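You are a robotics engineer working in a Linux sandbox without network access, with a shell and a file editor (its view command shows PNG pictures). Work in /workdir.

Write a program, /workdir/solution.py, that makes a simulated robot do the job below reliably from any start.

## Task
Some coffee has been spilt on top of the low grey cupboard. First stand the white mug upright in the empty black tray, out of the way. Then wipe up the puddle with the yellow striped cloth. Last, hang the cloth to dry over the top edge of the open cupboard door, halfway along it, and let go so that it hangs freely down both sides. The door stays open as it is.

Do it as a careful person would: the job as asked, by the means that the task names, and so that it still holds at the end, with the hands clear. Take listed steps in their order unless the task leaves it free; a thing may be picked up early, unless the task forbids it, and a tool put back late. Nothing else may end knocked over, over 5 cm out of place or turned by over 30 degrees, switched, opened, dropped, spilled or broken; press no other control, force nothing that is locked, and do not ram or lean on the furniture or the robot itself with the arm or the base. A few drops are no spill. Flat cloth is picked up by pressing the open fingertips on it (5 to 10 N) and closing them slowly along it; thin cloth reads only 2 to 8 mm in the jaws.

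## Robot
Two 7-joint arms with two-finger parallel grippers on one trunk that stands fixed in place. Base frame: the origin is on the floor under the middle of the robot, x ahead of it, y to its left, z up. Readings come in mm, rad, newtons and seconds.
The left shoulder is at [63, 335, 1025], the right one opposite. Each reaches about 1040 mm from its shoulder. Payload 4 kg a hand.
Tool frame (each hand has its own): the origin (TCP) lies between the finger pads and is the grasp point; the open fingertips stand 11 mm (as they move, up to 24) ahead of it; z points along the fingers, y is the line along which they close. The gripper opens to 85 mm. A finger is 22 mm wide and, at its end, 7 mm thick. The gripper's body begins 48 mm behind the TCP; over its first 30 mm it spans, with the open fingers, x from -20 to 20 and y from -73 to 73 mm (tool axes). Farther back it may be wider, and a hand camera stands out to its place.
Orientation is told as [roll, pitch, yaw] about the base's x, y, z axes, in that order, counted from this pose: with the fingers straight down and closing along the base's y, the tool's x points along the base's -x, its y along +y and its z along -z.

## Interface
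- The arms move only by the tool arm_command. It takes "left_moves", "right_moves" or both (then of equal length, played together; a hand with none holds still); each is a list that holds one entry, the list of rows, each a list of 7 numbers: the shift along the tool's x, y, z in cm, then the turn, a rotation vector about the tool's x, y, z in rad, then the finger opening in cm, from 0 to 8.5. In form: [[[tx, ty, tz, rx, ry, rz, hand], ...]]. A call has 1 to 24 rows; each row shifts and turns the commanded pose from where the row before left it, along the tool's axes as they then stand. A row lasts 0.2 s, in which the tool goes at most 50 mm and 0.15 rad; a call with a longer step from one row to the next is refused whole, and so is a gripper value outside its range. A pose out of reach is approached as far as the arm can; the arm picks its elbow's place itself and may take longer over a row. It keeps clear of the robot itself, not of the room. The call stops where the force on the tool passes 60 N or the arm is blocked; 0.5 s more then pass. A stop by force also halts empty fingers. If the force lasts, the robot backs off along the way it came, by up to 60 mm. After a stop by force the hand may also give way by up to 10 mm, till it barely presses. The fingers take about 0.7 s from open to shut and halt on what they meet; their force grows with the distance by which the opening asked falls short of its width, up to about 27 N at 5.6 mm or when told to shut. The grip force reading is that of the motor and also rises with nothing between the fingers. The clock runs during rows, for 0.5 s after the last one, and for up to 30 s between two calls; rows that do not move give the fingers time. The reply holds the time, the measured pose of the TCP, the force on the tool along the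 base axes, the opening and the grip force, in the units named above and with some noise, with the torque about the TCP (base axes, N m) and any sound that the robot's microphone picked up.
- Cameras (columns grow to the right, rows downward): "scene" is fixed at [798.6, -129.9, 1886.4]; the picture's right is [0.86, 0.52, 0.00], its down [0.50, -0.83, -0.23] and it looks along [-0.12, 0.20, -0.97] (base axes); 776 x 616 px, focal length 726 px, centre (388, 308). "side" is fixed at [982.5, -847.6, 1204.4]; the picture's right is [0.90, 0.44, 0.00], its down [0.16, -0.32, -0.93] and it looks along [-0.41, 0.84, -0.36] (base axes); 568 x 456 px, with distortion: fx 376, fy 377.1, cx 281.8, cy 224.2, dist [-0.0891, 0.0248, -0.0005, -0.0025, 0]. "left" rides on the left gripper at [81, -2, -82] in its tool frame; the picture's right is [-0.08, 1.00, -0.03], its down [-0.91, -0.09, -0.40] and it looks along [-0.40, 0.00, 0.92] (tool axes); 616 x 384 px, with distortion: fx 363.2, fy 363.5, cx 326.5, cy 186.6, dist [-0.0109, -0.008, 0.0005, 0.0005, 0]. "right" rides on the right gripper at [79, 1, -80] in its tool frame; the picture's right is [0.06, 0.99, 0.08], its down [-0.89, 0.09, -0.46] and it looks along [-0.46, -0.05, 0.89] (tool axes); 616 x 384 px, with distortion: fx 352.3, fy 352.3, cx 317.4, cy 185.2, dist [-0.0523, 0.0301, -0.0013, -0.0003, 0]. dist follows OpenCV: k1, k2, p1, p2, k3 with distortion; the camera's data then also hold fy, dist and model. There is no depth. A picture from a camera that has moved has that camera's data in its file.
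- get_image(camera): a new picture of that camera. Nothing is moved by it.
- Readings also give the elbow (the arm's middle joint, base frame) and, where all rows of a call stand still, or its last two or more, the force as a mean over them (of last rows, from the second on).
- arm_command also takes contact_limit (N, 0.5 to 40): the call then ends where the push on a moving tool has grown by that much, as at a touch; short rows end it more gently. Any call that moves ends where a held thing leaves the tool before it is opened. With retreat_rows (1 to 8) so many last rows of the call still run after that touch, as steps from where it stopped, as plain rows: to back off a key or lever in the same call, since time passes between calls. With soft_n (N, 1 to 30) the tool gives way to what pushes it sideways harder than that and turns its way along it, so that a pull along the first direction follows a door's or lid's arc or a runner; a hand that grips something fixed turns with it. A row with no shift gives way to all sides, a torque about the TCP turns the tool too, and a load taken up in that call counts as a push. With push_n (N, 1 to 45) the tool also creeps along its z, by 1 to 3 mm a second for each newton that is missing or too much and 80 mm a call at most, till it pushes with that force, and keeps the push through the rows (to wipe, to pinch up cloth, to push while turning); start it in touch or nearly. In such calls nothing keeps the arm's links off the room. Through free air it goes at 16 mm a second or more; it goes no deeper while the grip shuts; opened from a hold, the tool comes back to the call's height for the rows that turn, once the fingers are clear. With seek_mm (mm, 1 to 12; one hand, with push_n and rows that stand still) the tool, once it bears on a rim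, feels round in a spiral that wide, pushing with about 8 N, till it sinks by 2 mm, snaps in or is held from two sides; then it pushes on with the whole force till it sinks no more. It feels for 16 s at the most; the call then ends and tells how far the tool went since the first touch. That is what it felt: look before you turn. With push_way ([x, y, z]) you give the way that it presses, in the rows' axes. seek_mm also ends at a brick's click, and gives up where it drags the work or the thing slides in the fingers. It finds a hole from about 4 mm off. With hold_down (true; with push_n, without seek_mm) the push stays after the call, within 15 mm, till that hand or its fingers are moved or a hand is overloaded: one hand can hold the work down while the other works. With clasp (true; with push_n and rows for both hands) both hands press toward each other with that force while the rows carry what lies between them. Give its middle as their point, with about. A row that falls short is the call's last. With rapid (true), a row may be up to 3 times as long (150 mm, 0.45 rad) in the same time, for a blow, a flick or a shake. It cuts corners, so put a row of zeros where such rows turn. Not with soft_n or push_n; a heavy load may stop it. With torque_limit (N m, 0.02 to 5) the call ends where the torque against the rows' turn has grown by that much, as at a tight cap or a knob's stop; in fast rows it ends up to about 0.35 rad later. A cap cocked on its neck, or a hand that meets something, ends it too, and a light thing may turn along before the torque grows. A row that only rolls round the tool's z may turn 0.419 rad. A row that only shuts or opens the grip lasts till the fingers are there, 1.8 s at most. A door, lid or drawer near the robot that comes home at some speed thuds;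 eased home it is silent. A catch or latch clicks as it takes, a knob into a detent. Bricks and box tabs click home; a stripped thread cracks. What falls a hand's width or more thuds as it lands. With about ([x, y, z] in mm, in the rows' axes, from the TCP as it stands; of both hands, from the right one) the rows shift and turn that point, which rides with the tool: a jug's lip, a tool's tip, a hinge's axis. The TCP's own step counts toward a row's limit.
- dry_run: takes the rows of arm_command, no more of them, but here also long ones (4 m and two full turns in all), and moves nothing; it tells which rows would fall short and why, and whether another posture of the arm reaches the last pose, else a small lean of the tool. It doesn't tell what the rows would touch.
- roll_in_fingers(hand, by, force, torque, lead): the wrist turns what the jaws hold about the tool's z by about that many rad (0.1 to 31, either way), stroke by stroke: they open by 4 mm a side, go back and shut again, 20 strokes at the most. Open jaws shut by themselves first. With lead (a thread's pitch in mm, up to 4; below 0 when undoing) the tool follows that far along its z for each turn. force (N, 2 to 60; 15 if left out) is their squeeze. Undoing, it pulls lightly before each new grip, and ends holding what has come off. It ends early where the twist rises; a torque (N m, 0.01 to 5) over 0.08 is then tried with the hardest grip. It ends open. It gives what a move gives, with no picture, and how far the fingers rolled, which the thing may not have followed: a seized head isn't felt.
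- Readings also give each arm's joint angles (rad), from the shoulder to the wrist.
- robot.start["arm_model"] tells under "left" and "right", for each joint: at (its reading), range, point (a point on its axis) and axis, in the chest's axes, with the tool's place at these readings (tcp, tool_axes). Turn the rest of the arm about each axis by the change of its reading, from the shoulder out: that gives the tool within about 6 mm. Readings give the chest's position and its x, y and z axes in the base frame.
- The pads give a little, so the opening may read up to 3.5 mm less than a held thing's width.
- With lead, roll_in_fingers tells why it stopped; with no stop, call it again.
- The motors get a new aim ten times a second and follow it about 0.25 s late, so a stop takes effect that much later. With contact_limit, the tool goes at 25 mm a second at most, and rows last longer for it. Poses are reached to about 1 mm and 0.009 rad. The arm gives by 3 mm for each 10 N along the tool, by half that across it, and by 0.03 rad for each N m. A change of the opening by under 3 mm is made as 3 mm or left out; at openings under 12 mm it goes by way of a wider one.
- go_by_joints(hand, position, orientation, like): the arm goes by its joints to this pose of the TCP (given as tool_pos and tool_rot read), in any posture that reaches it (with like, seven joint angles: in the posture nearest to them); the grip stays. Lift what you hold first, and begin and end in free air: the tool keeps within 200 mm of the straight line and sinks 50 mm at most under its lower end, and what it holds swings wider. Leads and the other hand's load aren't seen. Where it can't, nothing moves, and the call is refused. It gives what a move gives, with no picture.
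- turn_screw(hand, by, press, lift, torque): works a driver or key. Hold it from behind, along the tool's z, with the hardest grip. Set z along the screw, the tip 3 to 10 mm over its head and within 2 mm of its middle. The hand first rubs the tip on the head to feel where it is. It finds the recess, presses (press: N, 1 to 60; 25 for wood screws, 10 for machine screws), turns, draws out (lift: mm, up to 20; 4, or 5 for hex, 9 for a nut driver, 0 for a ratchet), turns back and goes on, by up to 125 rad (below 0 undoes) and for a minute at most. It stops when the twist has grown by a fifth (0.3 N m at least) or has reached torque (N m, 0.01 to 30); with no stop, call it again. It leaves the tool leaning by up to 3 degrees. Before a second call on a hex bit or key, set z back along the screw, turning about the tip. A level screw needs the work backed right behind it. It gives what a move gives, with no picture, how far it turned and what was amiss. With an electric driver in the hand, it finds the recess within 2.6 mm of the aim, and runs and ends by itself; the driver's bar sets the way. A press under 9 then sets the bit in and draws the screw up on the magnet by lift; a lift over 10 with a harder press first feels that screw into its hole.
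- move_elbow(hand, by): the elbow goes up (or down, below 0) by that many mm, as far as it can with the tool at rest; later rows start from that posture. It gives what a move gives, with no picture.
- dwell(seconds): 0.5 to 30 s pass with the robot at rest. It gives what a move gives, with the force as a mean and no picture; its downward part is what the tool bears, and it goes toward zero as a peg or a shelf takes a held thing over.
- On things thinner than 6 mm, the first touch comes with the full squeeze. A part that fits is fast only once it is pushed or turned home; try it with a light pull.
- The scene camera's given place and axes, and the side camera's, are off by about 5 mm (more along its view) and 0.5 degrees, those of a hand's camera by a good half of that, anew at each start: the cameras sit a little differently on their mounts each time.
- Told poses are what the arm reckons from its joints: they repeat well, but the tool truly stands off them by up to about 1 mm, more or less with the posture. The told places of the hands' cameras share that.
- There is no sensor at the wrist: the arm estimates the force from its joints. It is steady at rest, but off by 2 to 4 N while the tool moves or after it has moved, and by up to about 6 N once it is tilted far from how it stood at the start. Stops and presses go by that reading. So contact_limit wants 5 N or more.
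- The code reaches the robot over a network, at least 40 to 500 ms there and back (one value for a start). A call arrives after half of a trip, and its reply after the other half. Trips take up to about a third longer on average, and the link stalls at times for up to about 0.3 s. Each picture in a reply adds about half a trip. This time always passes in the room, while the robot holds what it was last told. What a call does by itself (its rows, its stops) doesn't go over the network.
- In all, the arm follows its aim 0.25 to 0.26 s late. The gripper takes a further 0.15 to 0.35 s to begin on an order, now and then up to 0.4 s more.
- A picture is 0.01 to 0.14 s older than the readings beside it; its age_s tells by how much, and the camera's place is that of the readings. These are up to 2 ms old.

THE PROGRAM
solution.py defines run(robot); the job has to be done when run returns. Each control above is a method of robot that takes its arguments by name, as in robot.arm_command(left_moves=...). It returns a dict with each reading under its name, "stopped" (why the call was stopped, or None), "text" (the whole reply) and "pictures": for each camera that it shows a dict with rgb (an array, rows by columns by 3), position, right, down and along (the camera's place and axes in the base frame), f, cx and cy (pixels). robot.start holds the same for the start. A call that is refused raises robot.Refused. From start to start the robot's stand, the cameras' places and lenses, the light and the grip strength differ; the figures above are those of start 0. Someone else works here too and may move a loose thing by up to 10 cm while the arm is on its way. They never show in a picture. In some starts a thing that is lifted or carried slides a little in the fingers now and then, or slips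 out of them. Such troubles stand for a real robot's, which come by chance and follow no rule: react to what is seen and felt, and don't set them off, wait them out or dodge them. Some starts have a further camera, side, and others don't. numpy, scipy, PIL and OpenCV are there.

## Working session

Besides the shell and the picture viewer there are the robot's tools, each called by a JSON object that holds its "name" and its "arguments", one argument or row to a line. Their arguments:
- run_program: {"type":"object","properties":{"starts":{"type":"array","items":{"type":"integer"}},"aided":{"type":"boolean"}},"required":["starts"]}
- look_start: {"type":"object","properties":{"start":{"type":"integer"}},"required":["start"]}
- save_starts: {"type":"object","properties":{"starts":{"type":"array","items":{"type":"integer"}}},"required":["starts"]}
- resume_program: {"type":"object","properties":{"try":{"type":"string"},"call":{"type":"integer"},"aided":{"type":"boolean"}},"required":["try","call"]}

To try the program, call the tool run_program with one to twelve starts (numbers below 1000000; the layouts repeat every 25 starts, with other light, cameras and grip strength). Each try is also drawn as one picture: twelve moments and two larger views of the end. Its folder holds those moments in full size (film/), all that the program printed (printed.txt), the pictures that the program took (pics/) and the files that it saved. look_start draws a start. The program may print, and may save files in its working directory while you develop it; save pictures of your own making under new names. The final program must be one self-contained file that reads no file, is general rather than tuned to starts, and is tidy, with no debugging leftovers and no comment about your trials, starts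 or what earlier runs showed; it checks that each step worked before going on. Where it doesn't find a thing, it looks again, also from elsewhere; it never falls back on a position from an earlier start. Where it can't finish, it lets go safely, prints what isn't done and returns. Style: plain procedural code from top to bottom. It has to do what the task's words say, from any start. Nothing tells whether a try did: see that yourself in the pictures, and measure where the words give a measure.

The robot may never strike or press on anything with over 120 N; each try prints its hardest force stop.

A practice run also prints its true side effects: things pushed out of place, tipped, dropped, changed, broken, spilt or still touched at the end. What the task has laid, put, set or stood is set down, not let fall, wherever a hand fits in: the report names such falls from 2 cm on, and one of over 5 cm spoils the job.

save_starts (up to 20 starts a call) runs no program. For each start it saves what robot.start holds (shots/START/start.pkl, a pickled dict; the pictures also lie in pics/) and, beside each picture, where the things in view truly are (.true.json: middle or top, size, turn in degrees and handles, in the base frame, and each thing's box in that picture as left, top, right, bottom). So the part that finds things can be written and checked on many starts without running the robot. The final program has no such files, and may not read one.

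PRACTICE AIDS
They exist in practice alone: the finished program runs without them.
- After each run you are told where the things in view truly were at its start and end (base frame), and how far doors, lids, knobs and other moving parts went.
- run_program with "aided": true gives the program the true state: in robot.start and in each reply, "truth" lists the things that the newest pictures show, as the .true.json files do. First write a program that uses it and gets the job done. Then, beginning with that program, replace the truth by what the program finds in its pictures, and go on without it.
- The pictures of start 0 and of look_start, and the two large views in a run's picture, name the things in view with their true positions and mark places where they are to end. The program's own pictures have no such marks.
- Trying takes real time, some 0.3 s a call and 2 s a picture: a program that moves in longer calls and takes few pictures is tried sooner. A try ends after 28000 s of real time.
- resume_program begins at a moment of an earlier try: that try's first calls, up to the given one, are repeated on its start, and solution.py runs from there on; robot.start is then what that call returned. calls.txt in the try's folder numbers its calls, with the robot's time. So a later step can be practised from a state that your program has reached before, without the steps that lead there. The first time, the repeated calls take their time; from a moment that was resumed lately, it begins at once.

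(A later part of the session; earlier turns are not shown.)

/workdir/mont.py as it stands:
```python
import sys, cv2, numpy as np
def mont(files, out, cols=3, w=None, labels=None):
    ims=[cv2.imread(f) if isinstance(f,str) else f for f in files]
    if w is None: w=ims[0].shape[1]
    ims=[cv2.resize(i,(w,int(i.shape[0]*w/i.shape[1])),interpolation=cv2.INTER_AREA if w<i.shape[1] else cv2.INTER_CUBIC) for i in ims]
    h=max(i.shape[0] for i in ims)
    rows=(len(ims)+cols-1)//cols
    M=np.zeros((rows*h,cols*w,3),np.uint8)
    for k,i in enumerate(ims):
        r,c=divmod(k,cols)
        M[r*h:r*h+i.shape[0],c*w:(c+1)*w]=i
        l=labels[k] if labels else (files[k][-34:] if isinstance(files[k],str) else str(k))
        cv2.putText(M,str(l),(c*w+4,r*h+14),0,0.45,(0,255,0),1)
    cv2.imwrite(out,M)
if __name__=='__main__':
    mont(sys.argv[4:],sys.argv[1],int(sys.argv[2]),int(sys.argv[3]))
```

View /workdir/tmp/m1.png

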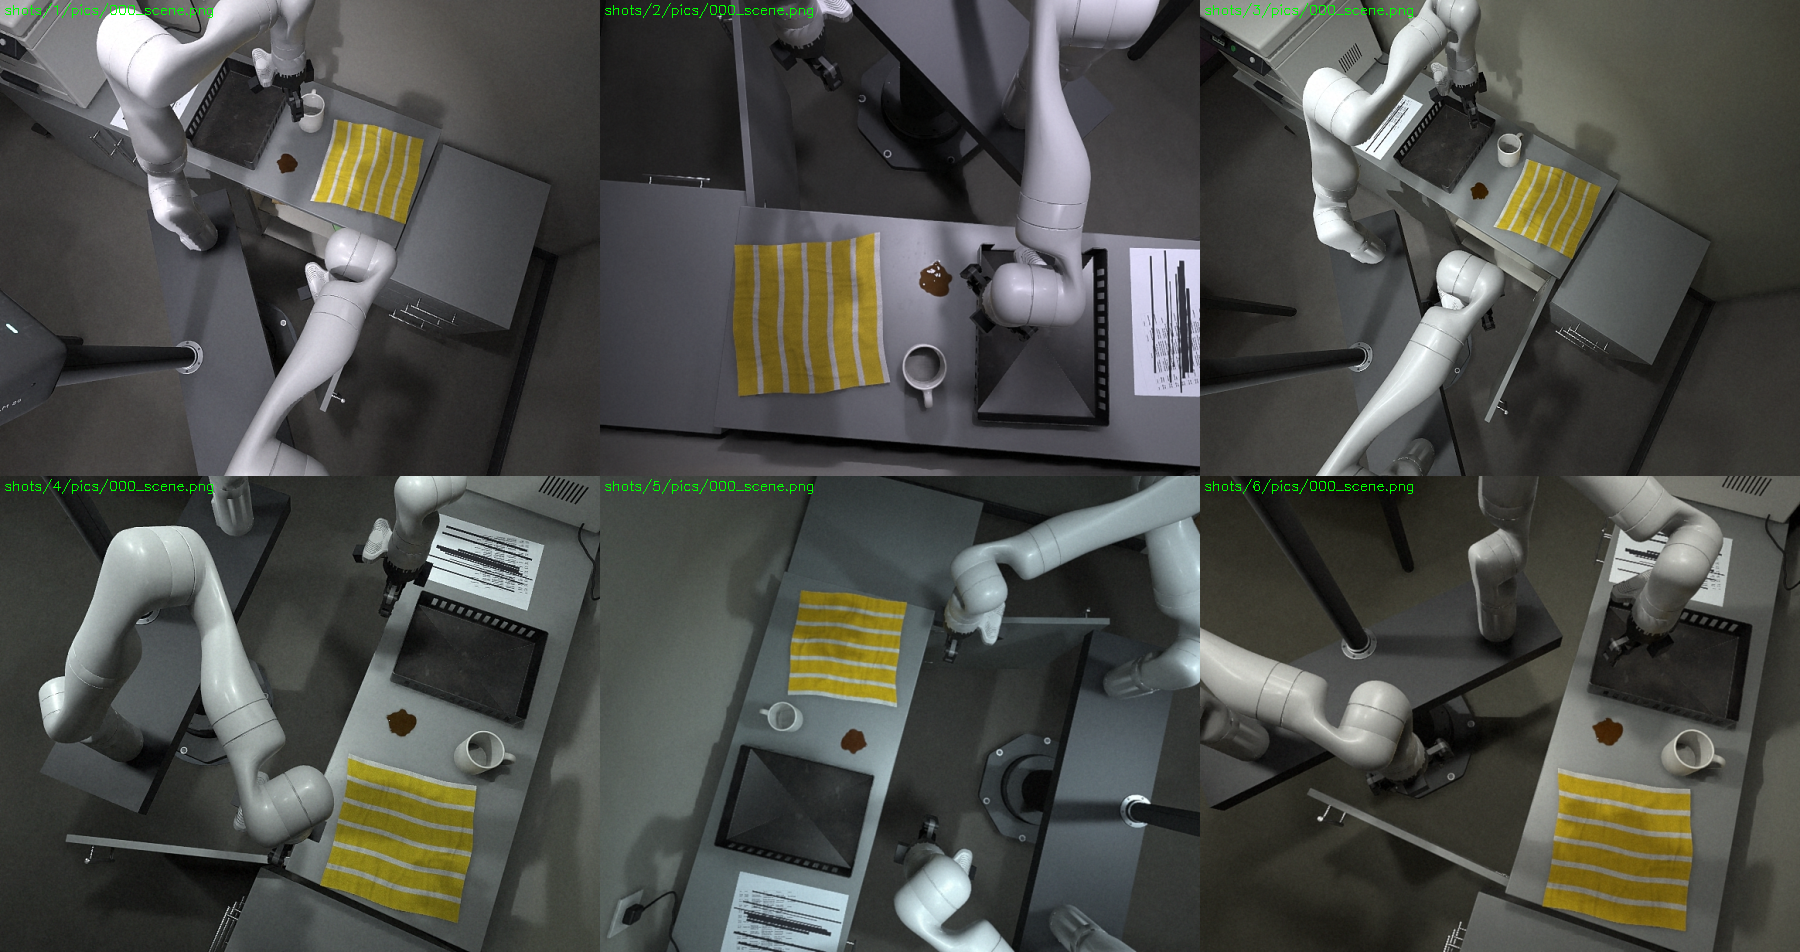

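View /workdir/tmp/m2.png

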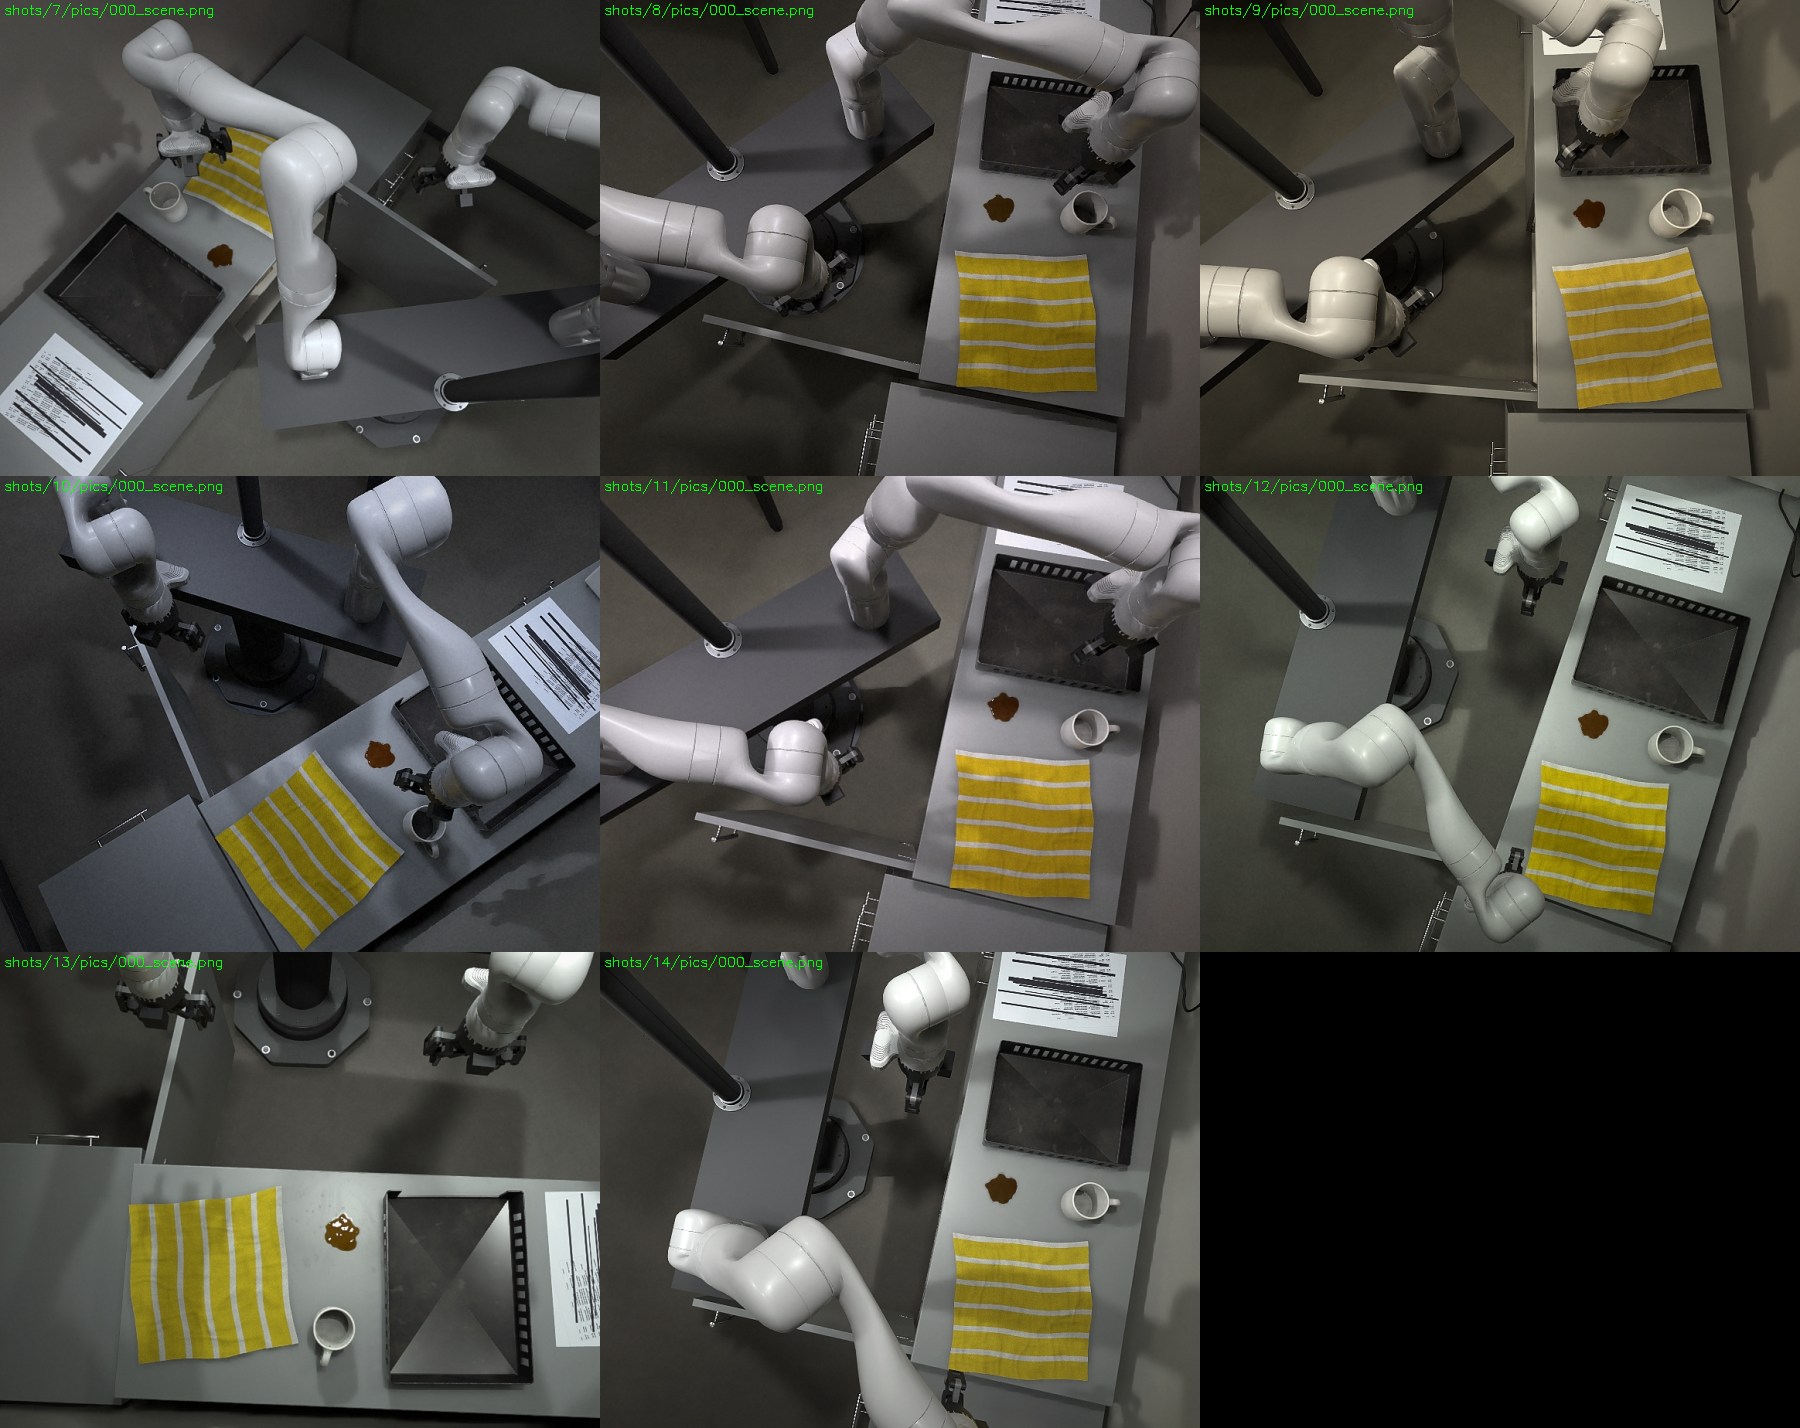

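```bash
cd /workdir; python3 -c "
import pickle,json
for i in range(15):
    s=pickle.load(open(f'shots/{i}/start.pkl','rb'))
    t=json.load(open(f'shots/{i}/pics/000_scene.true.json'))
    print(i,list(s['pictures']),s['left_tool_pos'],s['left_tool_rot'],s['right_tool_pos'],s['right_tool_rot'],s['chest position'],s['pictures']['scene']['position'],s['pictures']['scene']['f'],s['pictures']['side']['position'])
    for k in t['things']: print('    ',{a:b for a,b in k.items() if a not in ('box','own_corners')})
"
```

```text
0 ['scene', 'right', 'left', 'side'] [577.0, 341.6, 945.0] [0.002, 0.0, 0.0] [509.4, -186.5, 1002.0] [0.0, 0.001, 0.002] [-0.2, -0.0, 1024.9] [ 798.6 -129.9 1886.4] 726.2 [ 982.5 -847.6 1204.4]
     {'name': 'mug', 'centre': [1006.0, 141.0, 776.0], 'size': [119.0, 80.0, 98.0], 'yaw': 12.0, 'tilt': 0, 'foot_top_z': [727.0, 824.0], 'handles': [[1060.0, 152.0, 784.0]]}
     {'name': 'tray', 'top': [885.0, 358.0, 731.0], 'size': [224.0, 308.0], 'yaw': -87.0}
     {'name': 'dish cloth', 'centre': [897.0, -103.0, 727.0], 'corners': [[1013.0, 73.0, 728.0], [714.0, 22.0, 728.0], [771.0, -275.0, 728.0], [1071.0, -224.0, 728.0]], 'top_z': 729.0, 'lies_open': 1.0}
     {'name': 'letter tray', 'centre': [885.0, 358.0, 757.0], 'size': [238.0, 323.0, 61.0], 'yaw': -87.0, 'tilt': 0, 'foot_top_z': [727.0, 788.0]}
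1 ['scene', 'right', 'left', 'side'] [399.3, 514.5, 1013.4] [0.0, 0.0, 0.0] [375.0, 30.9, 990.4] [0.002, -0.002, 0.002] [0.0, -0.0, 1024.9] [ 257.8  -68.2 1846.9] 495.6 [1226.3  103.1 1302.5]
     {'name': 'mug', 'centre': [499.0, 639.0, 775.0], 'size': [122.0, 82.0, 100.0], 'yaw': 64.0, 'tilt': 0, 'foot_top_z': [725.0, 825.0], 'handles': [[523.0, 690.0, 783.0]]}
     {'name': 'tray', 'top': [272.0, 704.0, 729.0], 'size': [230.0, 317.0], 'yaw': -39.0}
     {'name': 'dish cloth', 'centre': [623.0, 404.0, 725.0], 'corners': [[569.0, 609.0, 726.0], [407.0, 352.0, 726.0], [666.0, 195.0, 726.0], [828.0, 453.0, 726.0]], 'top_z': 727.0, 'lies_open': 1.0}
     {'name': 'letter tray', 'centre': [272.0, 704.0, 756.0], 'size': [245.0, 331.0, 62.0], 'yaw': -39.0, 'tilt': 0, 'foot_top_z': [725.0, 787.0]}
2 ['scene', 'right', 'left', 'side'] [422.5, 568.3, 942.1] [0.0, 0.0, 0.002] [371.8, 56.2, 959.3] [0.0, 0.0, 0.0] [-0.0, -0.1, 1024.8] [ 559.   483.4 1900.4] 731.8 [1262.9 -169.7 1083. ]
     {'name': 'mug', 'centre': [590.0, 594.0, 782.0], 'size': [119.0, 80.0, 98.0], 'yaw': 55.0, 'tilt': 0, 'foot_top_z': [733.0, 831.0], 'handles': [[622.0, 639.0, 790.0]]}
     {'name': 'tray', 'top': [368.0, 688.0, 737.0], 'size': [236.0, 325.0], 'yaw': -45.0}
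     {'name': 'dish cloth', 'centre': [684.0, 353.0, 734.0], 'corners': [[653.0, 562.0, 734.0], [464.0, 323.0, 734.0], [705.0, 140.0, 734.0], [894.0, 379.0, 734.0]], 'top_z': 735.0, 'lies_open': 1.0}
     {'name': 'letter tray', 'centre': [368.0, 688.0, 765.0], 'size': [251.0, 339.0, 64.0], 'yaw': -45.0, 'tilt': 0, 'foot_top_z': [733.0, 797.0]}
3 ['scene', 'right', 'left', 'side'] [502.5, 540.1, 1051.1] [0.0, 0.0, 0.002] [376.0, 10.7, 1045.2] [0.002, 0.0, 0.0] [0.0, 0.1, 1024.8] [ 391.   -84.  1863.9] 424.5 [-310.7 1039.3 1104.2]
     {'name': 'mug', 'centre': [647.0, 546.0, 781.0], 'size': [124.0, 84.0, 102.0], 'yaw': 33.0, 'tilt': 0, 'foot_top_z': [730.0, 832.0], 'handles': [[695.0, 577.0, 789.0]]}
     {'name': 'tray', 'top': [420.0, 657.0, 734.0], 'size': [232.0, 320.0], 'yaw': -49.0}
     {'name': 'dish cloth', 'centre': [710.0, 299.0, 731.0], 'corners': [[694.0, 510.0, 731.0], [488.0, 287.0, 731.0], [715.0, 86.0, 731.0], [921.0, 309.0, 731.0]], 'top_z': 732.0, 'lies_open': 1.0}
     {'name': 'letter tray', 'centre': [420.0, 657.0, 762.0], 'size': [247.0, 334.0, 63.0], 'yaw': -49.0, 'tilt': 0, 'foot_top_z': [730.0, 793.0]}
4 ['scene', 'right', 'left', 'side'] [523.6, 144.7, 950.9] [0.0, 0.0, 0.0] [503.9, -373.5, 988.4] [-0.002, -0.002, 0.0] [0.1, -0.3, 1024.8] [ 541.1 -421.3 1861. ] 632.2 [ 918.8  759.2 1280.8]
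     {'name': 'mug', 'centre': [850.0, -59.0, 775.0], 'size': [122.0, 82.0, 100.0], 'yaw': 8.0, 'tilt': 0, 'foot_top_z': [725.0, 824.0], 'handles': [[905.0, -51.0, 783.0]]}
     {'name': 'tray', 'top': [748.0, 169.0, 729.0], 'size': [225.0, 309.0], 'yaw': -90.0}
     {'name': 'dish cloth', 'centre': [736.0, -291.0, 725.0], 'corners': [[861.0, -121.0, 726.0], [559.0, -157.0, 726.0], [601.0, -457.0, 726.0], [903.0, -420.0, 726.0]], 'top_z': 727.0, 'lies_open': 1.0}
     {'name': 'letter tray', 'centre': [748.0, 169.0, 755.0], 'size': [239.0, 324.0, 61.0], 'yaw': -90.0, 'tilt': 0, 'foot_top_z': [725.0, 786.0]}
     {'name': 'smeared printout', 'centre': [711.0, 471.0, 725.0], 'corners': [[857.0, 579.0, 725.0], [560.0, 572.0, 725.0], [565.0, 362.0, 725.0], [862.0, 369.0, 725.0]], 'top_z': 726.0, 'lies_open': 1.0}
5 ['scene', 'right', 'left', 'side'] [505.8, 199.4, 1014.0] [0.0, 0.0, 0.0] [549.7, -270.2, 957.3] [0.0, 0.0, 0.0] [0.0, 0.0, 1024.8] [ 597.4   42.6 1932.5] 561.6 [ 331.   953.1 1191.2]
     {'name': 'mug', 'centre': [933.0, 9.0, 777.0], 'size': [108.0, 73.0, 89.0], 'yaw': 0.0, 'tilt': 0, 'foot_top_z': [732.0, 821.0], 'handles': [[983.0, 9.0, 784.0]]}
     {'name': 'tray', 'top': [819.0, 231.0, 737.0], 'size': [251.0, 345.0], 'yaw': -88.0}
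     {'name': 'dish cloth', 'centre': [822.0, -230.0, 733.0], 'corners': [[942.0, -56.0, 733.0], [641.0, -102.0, 733.0], [693.0, -400.0, 734.0], [993.0, -354.0, 733.0]], 'top_z': 735.0, 'lies_open': 1.0}
     {'name': 'letter tray', 'centre': [819.0, 231.0, 766.0], 'size': [266.0, 360.0, 68.0], 'yaw': -88.0, 'tilt': 0, 'foot_top_z': [732.0, 800.0]}
6 ['scene', 'right', 'left', 'side'] [346.3, 483.4, 988.5] [-0.002, 0.0, 0.0] [376.3, 6.4, 1010.4] [0.0, 0.0, 0.0] [-0.0, -0.0, 1024.7] [ 597.6   65.  1892.5] 648.6 [1093.7 -374.9 1238.1]
     {'name': 'mug', 'centre': [576.0, 558.0, 790.0], 'size': [125.0, 84.0, 103.0], 'yaw': 43.0, 'tilt': 0, 'foot_top_z': [738.0, 841.0], 'handles': [[619.0, 598.0, 798.0]]}
     {'name': 'tray', 'top': [346.0, 647.0, 742.0], 'size': [241.0, 331.0], 'yaw': -43.0}
     {'name': 'dish cloth', 'centre': [671.0, 320.0, 739.0], 'corners': [[634.0, 528.0, 739.0], [451.0, 285.0, 739.0], [697.0, 108.0, 739.0], [879.0, 352.0, 739.0]], 'top_z': 741.0, 'lies_open': 1.0}
     {'name': 'letter tray', 'centre': [346.0, 647.0, 771.0], 'size': [256.0, 346.0, 65.0], 'yaw': -43.0, 'tilt': 0, 'foot_top_z': [738.0, 804.0]}
7 ['scene', 'right', 'left', 'side'] [471.6, 525.6, 1055.8] [0.002, -0.002, 0.003] [375.9, 3.8, 992.9] [0.0, 0.0, 0.002] [0.1, -0.0, 1024.7] [ -48.4  376.5 1898.8] 584.1 [-735.8  603.2 1078.9]
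     {'name': 'mug', 'centre': [520.0, 676.0, 788.0], 'size': [117.0, 79.0, 96.0], 'yaw': 58.0, 'tilt': 0, 'foot_top_z': [740.0, 836.0], 'handles': [[549.0, 722.0, 796.0]]}
     {'name': 'tray', 'top': [273.0, 749.0, 744.0], 'size': [253.0, 348.0], 'yaw': -42.0}
     {'name': 'dish cloth', 'centre': [603.0, 427.0, 740.0], 'corners': [[563.0, 635.0, 741.0], [385.0, 389.0, 741.0], [633.0, 216.0, 741.0], [811.0, 462.0, 741.0]], 'top_z': 742.0, 'lies_open': 1.0}
     {'name': 'letter tray', 'centre': [273.0, 749.0, 774.0], 'size': [269.0, 364.0, 69.0], 'yaw': -42.0, 'tilt': 0, 'foot_top_z': [740.0, 808.0]}
8 ['scene', 'right', 'left', 'side'] [498.2, 522.7, 986.2] [0.0, 0.0, 0.0] [375.7, 14.9, 977.0] [0.0, 0.0, 0.0] [0.1, -0.1, 1024.8] [ 564.6   54.4 1854.4] 647.3 [ 990.5 -409.2 1257.3]
     {'name': 'mug', 'centre': [570.0, 587.0, 767.0], 'size': [115.0, 77.0, 94.0], 'yaw': 27.0, 'tilt': 0, 'foot_top_z': [720.0, 814.0], 'handles': [[617.0, 611.0, 775.0]]}
     {'name': 'tray', 'top': [348.0, 670.0, 724.0], 'size': [223.0, 307.0], 'yaw': -46.0}
     {'name': 'dish cloth', 'centre': [660.0, 331.0, 721.0], 'corners': [[631.0, 540.0, 721.0], [439.0, 304.0, 721.0], [678.0, 118.0, 722.0], [870.0, 354.0, 721.0]], 'top_z': 723.0, 'lies_open': 1.0}
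     {'name': 'letter tray', 'centre': [348.0, 670.0, 751.0], 'size': [237.0, 321.0, 60.0], 'yaw': -46.0, 'tilt': 0, 'foot_top_z': [720.0, 781.0]}
9 ['scene', 'right', 'left', 'side'] [344.3, 470.5, 990.4] [-0.002, 0.0, 0.0] [375.3, 18.7, 1019.1] [0.002, 0.0, 0.0] [0.0, -0.1, 1024.9] [ 529.7  103.  1897.1] 690.1 [ 980.2 -499.5 1084.3]
     {'name': 'mug', 'centre': [552.0, 603.0, 786.0], 'size': [124.0, 84.0, 102.0], 'yaw': 37.0, 'tilt': 0, 'foot_top_z': [735.0, 837.0], 'handles': [[598.0, 637.0, 794.0]]}
     {'name': 'tray', 'top': [312.0, 678.0, 739.0], 'size': [229.0, 315.0], 'yaw': -39.0}
     {'name': 'dish cloth', 'centre': [663.0, 379.0, 735.0], 'corners': [[609.0, 583.0, 736.0], [447.0, 326.0, 736.0], [707.0, 170.0, 736.0], [869.0, 427.0, 736.0]], 'top_z': 737.0, 'lies_open': 1.0}
     {'name': 'letter tray', 'centre': [312.0, 678.0, 766.0], 'size': [243.0, 329.0, 62.0], 'yaw': -39.0, 'tilt': 0, 'foot_top_z': [735.0, 797.0]}
10 ['scene', 'right', 'left', 'side'] [505.2, 558.1, 967.6] [0.001, 0.002, -0.002] [376.2, 5.1, 989.4] [0.002, -0.002, 0.002] [-0.2, -0.1, 1024.7] [ 672.   355.1 1871.8] 637.1 [1036.3 -449.2 1082.9]
     {'name': 'mug', 'centre': [554.0, 613.0, 775.0], 'size': [110.0, 74.0, 90.0], 'yaw': 34.0, 'tilt': 0, 'foot_top_z': [730.0, 820.0], 'handles': [[596.0, 642.0, 782.0]]}
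     {'name': 'dish cloth', 'centre': [662.0, 385.0, 730.0], 'corners': [[605.0, 589.0, 730.0], [447.0, 330.0, 730.0], [708.0, 177.0, 731.0], [867.0, 436.0, 730.0]], 'top_z': 732.0, 'lies_open': 1.0}
     {'name': 'letter tray', 'centre': [307.0, 680.0, 762.0], 'size': [254.0, 344.0, 65.0], 'yaw': -38.0, 'tilt': 0, 'foot_top_z': [730.0, 794.0]}
11 ['scene', 'right', 'left', 'side'] [428.4, 603.2, 1026.3] [0.0, 0.0, 0.0] [369.5, 71.5, 943.6] [0.0, -0.003, 0.004] [0.0, -0.1, 1024.8] [ 482.6  161.  1906.9] 666.5 [-559.4  751.3 1246.7]
     {'name': 'mug', 'centre': [562.0, 603.0, 769.0], 'size': [114.0, 77.0, 94.0], 'yaw': 59.0, 'tilt': 0, 'foot_top_z': [722.0, 816.0], 'handles': [[589.0, 648.0, 777.0]]}
     {'name': 'tray', 'top': [327.0, 689.0, 727.0], 'size': [253.0, 348.0], 'yaw': -42.0}
     {'name': 'dish cloth', 'centre': [659.0, 369.0, 723.0], 'corners': [[618.0, 576.0, 723.0], [441.0, 329.0, 723.0], [690.0, 158.0, 724.0], [867.0, 405.0, 723.0]], 'top_z': 725.0, 'lies_open': 1.0}
     {'name': 'letter tray', 'centre': [327.0, 689.0, 757.0], 'size': [269.0, 364.0, 69.0], 'yaw': -42.0, 'tilt': 0, 'foot_top_z': [723.0, 791.0]}
12 ['scene', 'right', 'left', 'side'] [451.2, 87.5, 1035.2] [0.0, 0.002, 0.0] [540.4, -493.5, 962.6] [0.0, 0.0, 0.0] [0.0, -0.1, 1024.6] [ 494.5 -348.7 2276.9] 846.2 [  601.7 -1124.1  1251.4]
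     {'name': 'mug', 'centre': [852.0, -125.0, 783.0], 'size': [122.0, 82.0, 100.0], 'yaw': 0.0, 'tilt': 0, 'foot_top_z': [732.0, 833.0], 'handles': [[908.0, -125.0, 791.0]]}
     {'name': 'tray', 'top': [767.0, 92.0, 737.0], 'size': [251.0, 345.0], 'yaw': -93.0}
     {'name': 'dish cloth', 'centre': [724.0, -367.0, 733.0], 'corners': [[860.0, -206.0, 733.0], [557.0, -221.0, 733.0], [579.0, -523.0, 734.0], [882.0, -507.0, 733.0]], 'top_z': 735.0, 'lies_open': 1.0}
     {'name': 'letter tray', 'centre': [767.0, 92.0, 766.0], 'size': [267.0, 361.0, 68.0], 'yaw': -93.0, 'tilt': 0, 'foot_top_z': [732.0, 800.0]}
13 ['scene', 'right', 'left', 'side'] [536.8, 323.8, 974.4] [0.0, -0.002, 0.0] [520.8, -155.6, 976.8] [0.0, 0.0, 0.0] [0.0, -0.0, 1024.8] [ 915.1  100.1 1905.8] 771.9 [ 152.4  936.9 1298.7]
     {'name': 'mug', 'centre': [1011.0, 166.0, 782.0], 'size': [107.0, 72.0, 88.0], 'yaw': -9.0, 'tilt': 0, 'foot_top_z': [738.0, 826.0], 'handles': [[1061.0, 159.0, 789.0]]}
     {'name': 'tray', 'top': [893.0, 386.0, 742.0], 'size': [243.0, 334.0], 'yaw': -84.0}
     {'name': 'dish cloth', 'centre': [928.0, -73.0, 738.0], 'corners': [[1035.0, 109.0, 739.0], [739.0, 42.0, 739.0], [811.0, -252.0, 739.0], [1108.0, -185.0, 739.0]], 'top_z': 740.0, 'lies_open': 1.0}
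     {'name': 'letter tray', 'centre': [893.0, 386.0, 771.0], 'size': [258.0, 349.0, 66.0], 'yaw': -84.0, 'tilt': 0, 'foot_top_z': [738.0, 804.0]}
14 ['scene', 'right', 'left', 'side'] [375.2, 22.6, 1005.4] [0.0, 0.0, -0.002] [527.8, -535.6, 991.1] [-0.002, 0.0, 0.0] [-0.0, 0.0, 1024.8] [ 410.9 -289.7 1917.9] 673.7 [ -90.1 -973.9 1278.3]
     {'name': 'mug', 'centre': [790.0, -105.0, 783.0], 'size': [113.0, 76.0, 93.0], 'yaw': 9.0, 'tilt': 0, 'foot_top_z': [736.0, 829.0], 'handles': [[842.0, -97.0, 790.0]]}
     {'name': 'tray', 'top': [694.0, 104.0, 740.0], 'size': [224.0, 308.0], 'yaw': -89.0}
     {'name': 'dish cloth', 'centre': [685.0, -357.0, 737.0], 'corners': [[809.0, -186.0, 737.0], [507.0, -223.0, 737.0], [551.0, -523.0, 738.0], [852.0, -485.0, 737.0]], 'top_z': 739.0, 'lies_open': 1.0}
     {'name': 'letter tray', 'centre': [694.0, 104.0, 767.0], 'size': [238.0, 322.0, 61.0], 'yaw': -89.0, 'tilt': 0, 'foot_top_z': [736.0, 797.0]}
```

```bash
cd /workdir; python3 mont.py tmp/m1.png 3 568 shots/{1,2,3,4,5,7,12,13,14}/pics/000_side.png
```

```text
(no output)
```

View /workdir/tmp/m1.png

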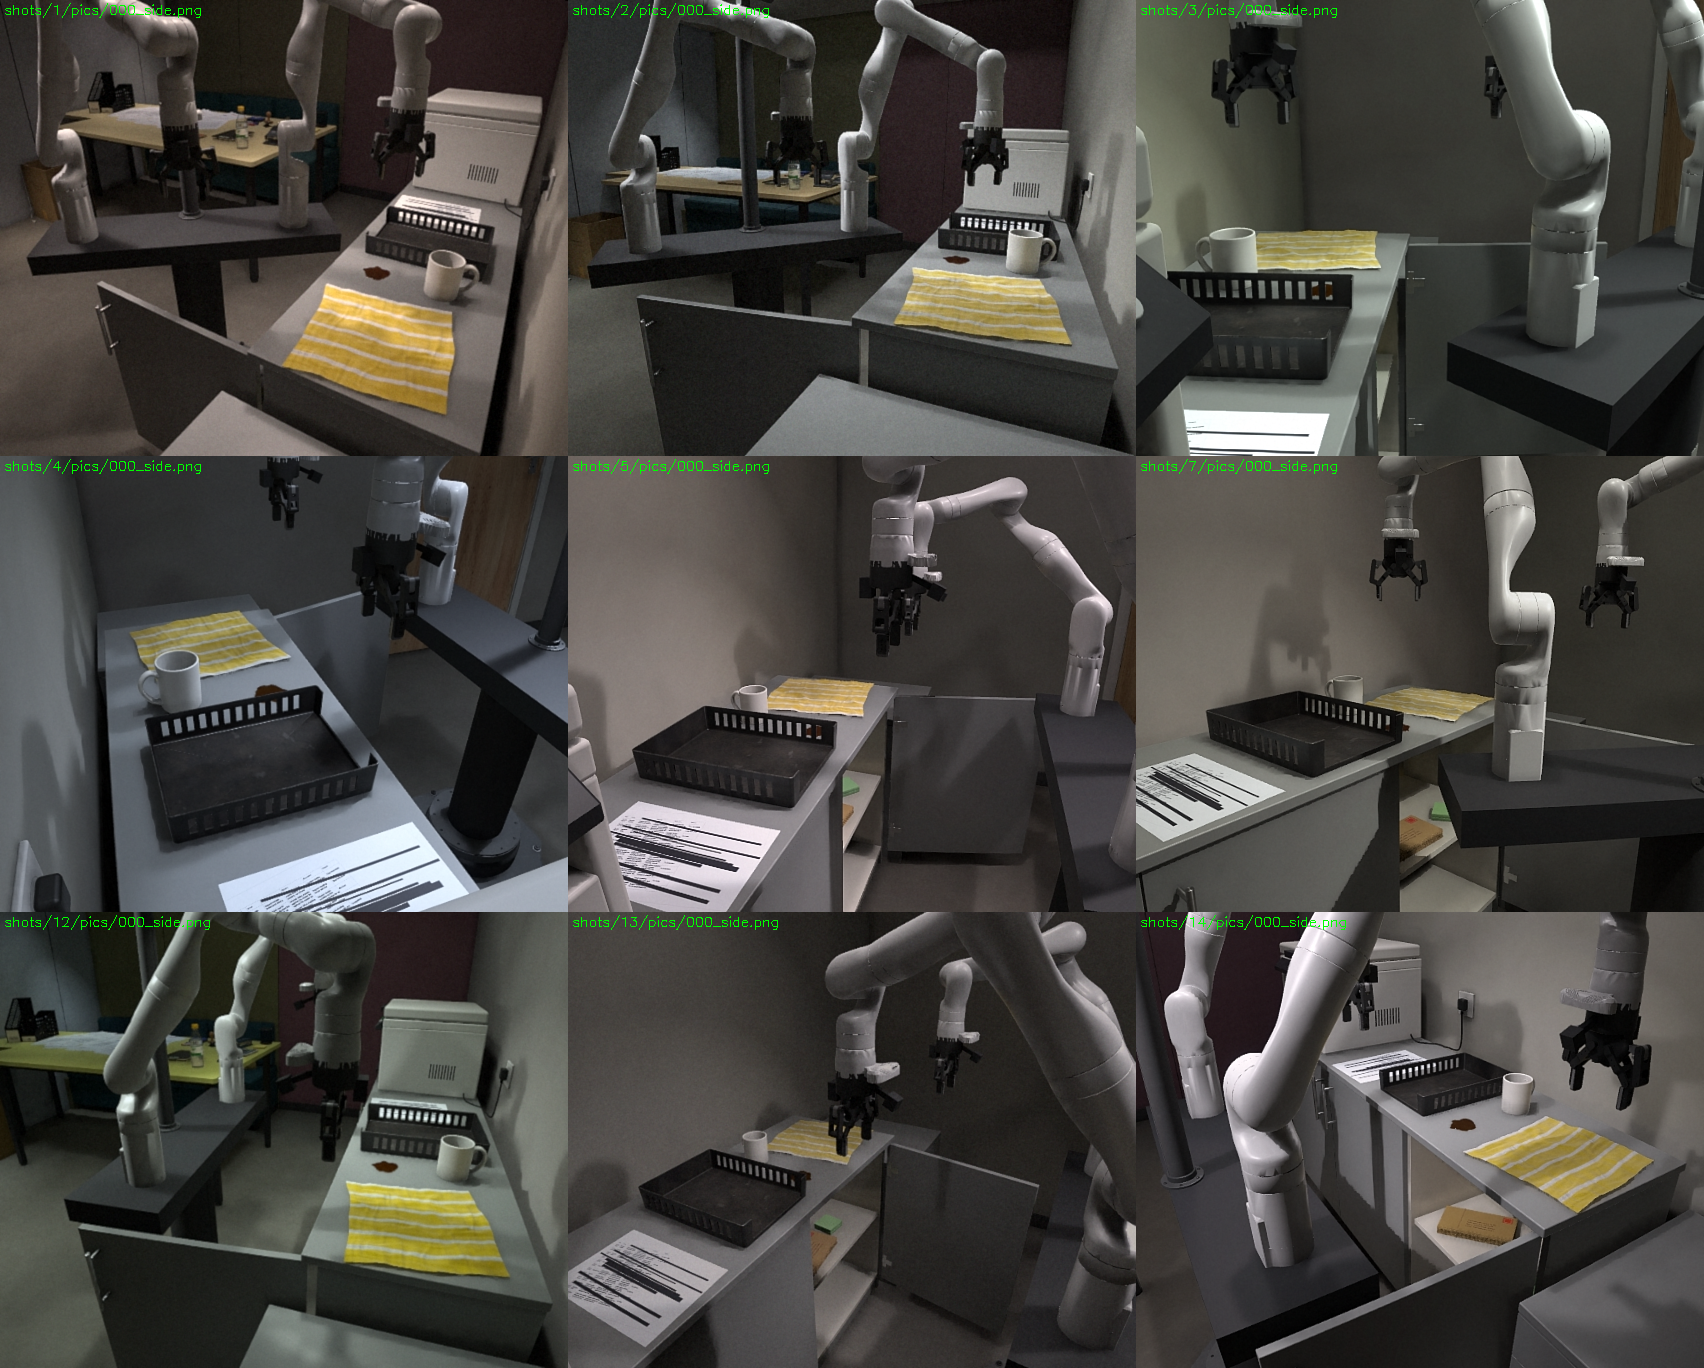

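```bash
cd /workdir; cat > lib0.py <<'E'
import numpy as np, cv2, time, pickle
from scipy.spatial.transform import Rotation as Rot
DOWN = np.diag([-1.0, 1.0, -1.0])
UP = np.array([0, 0, 1.0])
S = {}
def unit(v):
    v = np.asarray(v, float); return v / np.linalg.norm(v)
def note(r):
    S['last'] = r; return r
def pose(hand):
    r = S['last']
    return np.array(r[hand + '_tool_pos'], float), Rot.from_euler('xyz', r[hand + '_tool_rot']).as_matrix() @ DOWN
def frame(yaw, lean=0.0, roll=0.0):
    return Rot.from_euler('z', yaw).as_matrix() @ Rot.from_euler('y', -lean).as_matrix() @ DOWN @ Rot.from_euler('z', roll).as_matrix()
def rows_to(hand, way, grip, step=40.0, turn=0.13):
    p, R = pose(hand); rows = []
    for q, Q in way:
        q = np.asarray(q, float); Q = R if Q is None else Q
        w = Rot.from_matrix(R.T @ Q).as_rotvec()
        n = int(max(1, np.ceil(np.linalg.norm(q - p) / step), np.ceil(np.linalg.norm(w) / turn)))
        dR = Rot.from_rotvec(w / n).as_matrix()
        for i in range(n):
            rows.append([*(R.T @ (q - p) / n / 10), *(w / n), grip / 10]); R = R @ dR
        p = q
    return [[float(x) for x in r] for r in rows]
def send(hand, rows, **kw):
    for i in range(0, len(rows), 24):
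        r = note(S['robot'].arm_command(**{hand + '_moves': [rows[i:i + 24]]}, **kw))
        print('  cmd', hand, len(rows[i:i+24]), kw, 't', r['time_s'], r[hand + '_tool_pos'], r[hand + '_tool_rot'], 'F', r[hand + '_contact_force'], 'M', r[hand+'_moment'], 'w', r[hand + '_grip_width'], r[hand + '_gripper_force'], 'stop', r['stopped'])
        if r['stopped']: break
    return r
def go(hand, q, Q, grip, step=40.0, turn=0.13, **kw):
    return send(hand, rows_to(hand, [(q, Q)], grip, step, turn), **kw)
def hold(hand, grip, n, **kw):
    return send(hand, [[0, 0, 0, 0, 0, 0, grip / 10]] * n, **kw)
def snap(cam):
    r = S['robot'].get_image(camera=cam); S['img'] = r
    return r['pictures'][cam]
def thing(r, name):
    t = r['truth']
    t = t['things'] if isinstance(t, dict) else t
    for k in t:
        if k['name'] == name: return k
E
cat lib0.py > solution.py; cat >> solution.py <<'E'
def run(robot):
    S['robot'] = robot; note(robot.start)
    print(robot.start['truth'])
    t=time.time()
    r = go('right', [450, -60, 1000], frame(0), 85)
    print(r['text'], r.keys(), list(r['pictures']), time.time()-t)
    r = go('left', [450, 200, 1130], frame(-np.pi/2, 1.1), 85)
    t=time.time()
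    snap('left'); print(S['img'].keys(), S['img']['text'], time.time()-t)
    hold('right', 0, 5)
    snap('left')
    go('right', [450, -60, 1000], frame(np.pi/2), 0)
    snap('left')
    hold('right', 40, 5)
    snap('left')
    print(robot.dry_run(right_moves=[[[0,60,0,0,0,0,4]]]))
    print(robot.dry_run(right_moves=[[[0,-60,0,0,0,0,4]]]))
    snap('scene'); print(S['img']['truth'])
E
```

```text
(no output)
```

{"name": "run_program", "arguments": {
  "starts": [0],
  "aided": true
}}

```text
start 0: the program ran to its end; ended at 15 s after 12 calls; force stops 0; side effects: none; picture: runs/002_start0/film.png
truly, at the start (base frame, mm): mug middle [1006.0, 141.0, 776.0], turned 12.0 degrees; tray top [885.0, 358.0, 731.0], turned -87.0 degrees; dish cloth middle [897.0, -103.0, 727.0], its own corners [[714.0, 22.0, 728.0], [771.0, -275.0, 728.0], [1071.0, -224.0, 728.0], [1013.0, 73.0, 728.0]], 100% lying open; letter tray middle [885.0, 358.0, 757.0], turned -87.0 degrees
truly, at the end (base frame, mm): mug middle [1006.0, 141.0, 776.0], turned 12.0 degrees; tray top [885.0, 358.0, 731.0], turned -87.0 degrees; dish cloth middle [897.0, -103.0, 727.0], its own corners [[714.0, 22.0, 728.0], [771.0, -275.0, 728.0], [1071.0, -224.0, 728.0], [1013.0, 73.0, 728.0]], 100% lying open
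0.1 stop None
{'stopped': None, 'text': "right hand would fall short: row 1 (row 1: the arm would meet the robot's body; short by 180.0 mm and 0.0 rad; another posture of the arm reaches the last pose)", 'right hand would fall short': "row 1 (row 1: the arm would meet the robot's body; short by 180.0 mm and 0.0 rad; another posture of the arm reaches the last pose)", 'truth': [{'name': 'mug', 'centre': [1006.0, 141.0, 776.0], 'size': [119.0, 80.0, 98.0], 'yaw': 12.0, 'tilt': 0, 'foot_top_z': [727.0, 824.0], 'handles': [[1060.0, 152.0, 784.0]]}, {'name': 'tray', 'top': [885.0, 358.0, 731.0], 'size': [224.0, 308.0], 'yaw': -87.0}, {'name': 'dish cloth', 'centre': [897.0, -103.0, 727.0], 'corners': [[1013.0, 73.0, 728.0], [714.0, 22.0, 728.0], [771.0, -275.0, 728.0], [1071.0, -224.0, 728.0]], 'top_z': 729.0, 'own_corners': [[714.0, 22.0, 728.0], [771.0, -275.0, 728.0], [1071.0, -224.0, 728.0], [1013.0, 73.0, 728.0]], 'lies_open': 1.0}], 'pictures': {}}
{'stopped': None, 'text': 'right hand would fall short: row 1 (row 1: joint 6, 7 at its end (1 is at the shoulder); short by 599.0 mm and 0.0 rad; no clear posture reaches the last pose from here)', 'right hand would fall short': 'row 1 (row 1: joint 6, 7 at its end (1 is at the shoulder); short by 599.0 mm and 0.0 rad; no clear posture reaches the last pose from here)', 'truth': [{'name': 'mug', 'centre': [1006.0, 141.0, 776.0], 'size': [119.0, 80.0, 98.0], 'yaw': 12.0, 'tilt': 0, 'foot_top_z': [727.0, 824.0], 'handles': [[1060.0, 152.0, 784.0]]}, {'name': 'tray', 'top': [885.0, 358.0, 731.0], 'size': [224.0, 308.0], 'yaw': -87.0}, {'name': 'dish cloth', 'centre': [897.0, -103.0, 727.0], 'corners': [[1013.0, 73.0, 728.0], [714.0, 22.0, 728.0], [771.0, -275.0, 728.0], [1071.0, -224.0, 728.0]], 'top_z': 729.0, 'own_corners': [[714.0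, 22.0, 728.0], [771.0, -275.0, 728.0], [1071.0, -224.0, 728.0], [1013.0, 73.0, 728.0]], 'lies_open': 1.0}], 'pictures': {}}
[{'name': 'mug', 'centre': [1006.0, 141.0, 776.0], 'size': [119.0, 80.0, 98.0], 'yaw': 12.0, 'tilt': 0, 'foot_top_z': [727.0, 824.0], 'handles': [[1060.0, 152.0, 784.0]]}, {'name': 'tray', 'top': [885.0, 358.0, 731.0], 'size': [224.0, 308.0], 'yaw': -87.0}, {'name': 'dish cloth', 'centre': [897.0, -103.0, 727.0], 'corners': [[1013.0, 73.0, 728.0], [714.0, 22.0, 728.0], [771.0, -275.0, 728.0], [1071.0, -224.0, 728.0]], 'top_z': 729.0, 'own_corners': [[714.0, 22.0, 728.0], [771.0, -275.0, 728.0], [1071.0, -224.0, 728.0], [1013.0, 73.0, 728.0]], 'lies_open': 1.0}]
```

```bash
cd /workdir; ls -R runs/002_start0; cut -c1-400 runs/002_start0/printed.txt | head -60; cat runs/002_start0/calls.txt | cut -c1-200; python3 mont.py tmp/m1.png 2 800 runs/002_start0/pics/*left.png
```

```text
runs/002_start0:
calls.txt
film
film.png
pics
printed.txt
solution.py

runs/002_start0/film:
00_0s.png
01_0s.png
02_5s.png
03_5s.png
04_5s.png
05_11s.png
06_11s.png
07_15s.png
08_15s.png
09_15s.png
10_15s.png
11_15s.png

runs/002_start0/pics:
000_left.json
000_left.png
000_right.json
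000_right.png
000_scene.json
000_scene.png
000_side.json
000_side.png
004_left.json
004_left.png
006_left.json
006_left.png
009_left.json
009_left.png
011_left.json
011_left.png
014_scene.json
014_scene.png
[{'name': 'mug', 'centre': [1006.0, 141.0, 776.0], 'size': [119.0, 80.0, 98.0], 'yaw': 12.0, 'tilt': 0, 'foot_top_z': [727.0, 824.0], 'handles': [[1060.0, 152.0, 784.0]]}, {'name': 'tray', 'top': [885.0, 358.0, 731.0], 'size': [224.0, 308.0], 'yaw': -87.0}, {'name': 'dish cloth', 'centre': [897.0, -103.0, 727.0], 'corners': [[1013.0, 73.0, 728.0], [714.0, 22.0, 728.0], [771.0, -275.0, 728.0], [107
  cmd right 4 {} t 1.4 [450.0, -60.1, 999.8] [-0.003, 0.0, 0.0] F [-0.5, -1.0, -0.9] M [0.2, -0.15, 0.06] w 85.2 0.0 stop None
time_s: 1.4
left_tool_pos: [577.1, 341.5, 944.9]
left_tool_rot: [0.002, 0.002, 0.0]
left_contact_force: [0.1, -0.1, 0.2]
left_moment: [0.01, 0.02, 0.0]
left_grip_width: 85.2
left_gripper_force: 0.0
left_joint angles: [0.565, 0.778, 1.126, 1.428, -0.702, 1.372, -2.56]
left_elbow: [316.9, 176.9, 1321.1]
right_tool_pos: [450.0, -60.1, 999.8]
right_tool_rot: [-0.003, 0.0, 0.0]
right_contact_force: [-0.5, -1.0, -0.9]
right_moment: [0.2, -0.15, 0.06]
right_grip_width: 85.2
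right_gripper_force: 0.0
right_joint angles: [0.124, 0.555, -0.801, 1.433, 0.403, 1.325, 2.192]
right_elbow: [277.0, -309.9, 1385.2]
right joints allow a turn about the tool's z of: [6.283, -1.396]
chest position: [-0.2, -0.0, 1024.9]
chest axes: [[1.0, 0.0, -0.0001], [0.0, 1.0, 0.0], [0.0001, 0.0, 1.0]] dict_keys(['stopped', 'text', 'time_s', 'left_tool_pos', 'left_tool_rot', 'left_contact_force', 'left_moment', 'left_grip_width', 'left_gripper_force', 'left_joint angles', 'left_elbow', 'right_tool_pos', 'right_tool_rot', 'right_contact_force', 'right_moment', 'right_grip_width', 'right_gripper_force', 'right_joint angles', 'r
  cmd left 15 {} t 5.1 [448.9, 200.7, 1130.4] [0.007, -1.103, -1.576] F [2.0, 0.0, 2.1] M [0.16, 0.16, -0.5] w 85.2 0.1 stop None
dict_keys(['stopped', 'text', 'taken', 'truth', 'pictures']) taken 0.7807986736297607
  cmd right 5 {} t 7.8 [449.9, -60.0, 999.9] [0.0, 0.002, 0.0] F [0.4, -0.7, -0.7] M [-0.01, 0.02, 0.11] w 0.0 21.5 stop None
  cmd right 13 {} t 11.4 [449.5, -60.3, 999.3] [-0.007, -0.005, 1.52] F [0.5, 0.0, 0.4] M [0.14, -0.01, 0.16] w 0.0 22.1 stop None
  cmd right 5 {} t 13.9 [449.0, -60.0, 999.7] [-0.009, -0.002, 1.522] F [0.5, 0.7, -0.2] M [-0.09, 0.05, 0.09] w 40.0 0.1 stop None
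{'stopped': None, 'text': "right hand would fall short: row 1 (row 1: the arm would meet the robot's body; short by 180.0 mm and 0.0 rad; another posture of the arm reaches the last pose)", 'right hand would fall short': "row 1 (row 1: the arm would meet the robot's body; short by 180.0 mm and 0.0 rad; another posture of the arm reaches the last pose)", 'truth': [{'name': 'mug', 'centre': [1006.0,
{'stopped': None, 'text': 'right hand would fall short: row 1 (row 1: joint 6, 7 at its end (1 is at the shoulder); short by 599.0 mm and 0.0 rad; no clear posture reaches the last pose from here)', 'right hand would fall short': 'row 1 (row 1: joint 6, 7 at its end (1 is at the shoulder); short by 599.0 mm and 0.0 rad; no clear posture reaches the last pose from here)', 'truth': [{'name': 'mug', 
[{'name': 'mug', 'centre': [1006.0, 141.0, 776.0], 'size': [119.0, 80.0, 98.0], 'yaw': 12.0, 'tilt': 0, 'foot_top_z': [727.0, 824.0], 'handles': [[1060.0, 152.0, 784.0]]}, {'name': 'tray', 'top': [885.0, 358.0, 731.0], 'size': [224.0, 308.0], 'yaw': -87.0}, {'name': 'dish cloth', 'centre': [897.0, -103.0, 727.0], 'corners': [[1013.0, 73.0, 728.0], [714.0, 22.0, 728.0], [771.0, -275.0, 728.0], [107
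1 1.4 s arm_command
2 5.1 s arm_command
3 5.3 s get_image
4 7.8 s arm_command
5 8.0 s get_image
6 11.4 s arm_command
7 11.6 s get_image
8 13.9 s arm_command
9 14.1 s get_image
10 14.4 s dry_run
11 14.6 s dry_run
12 14.7 s get_image
```

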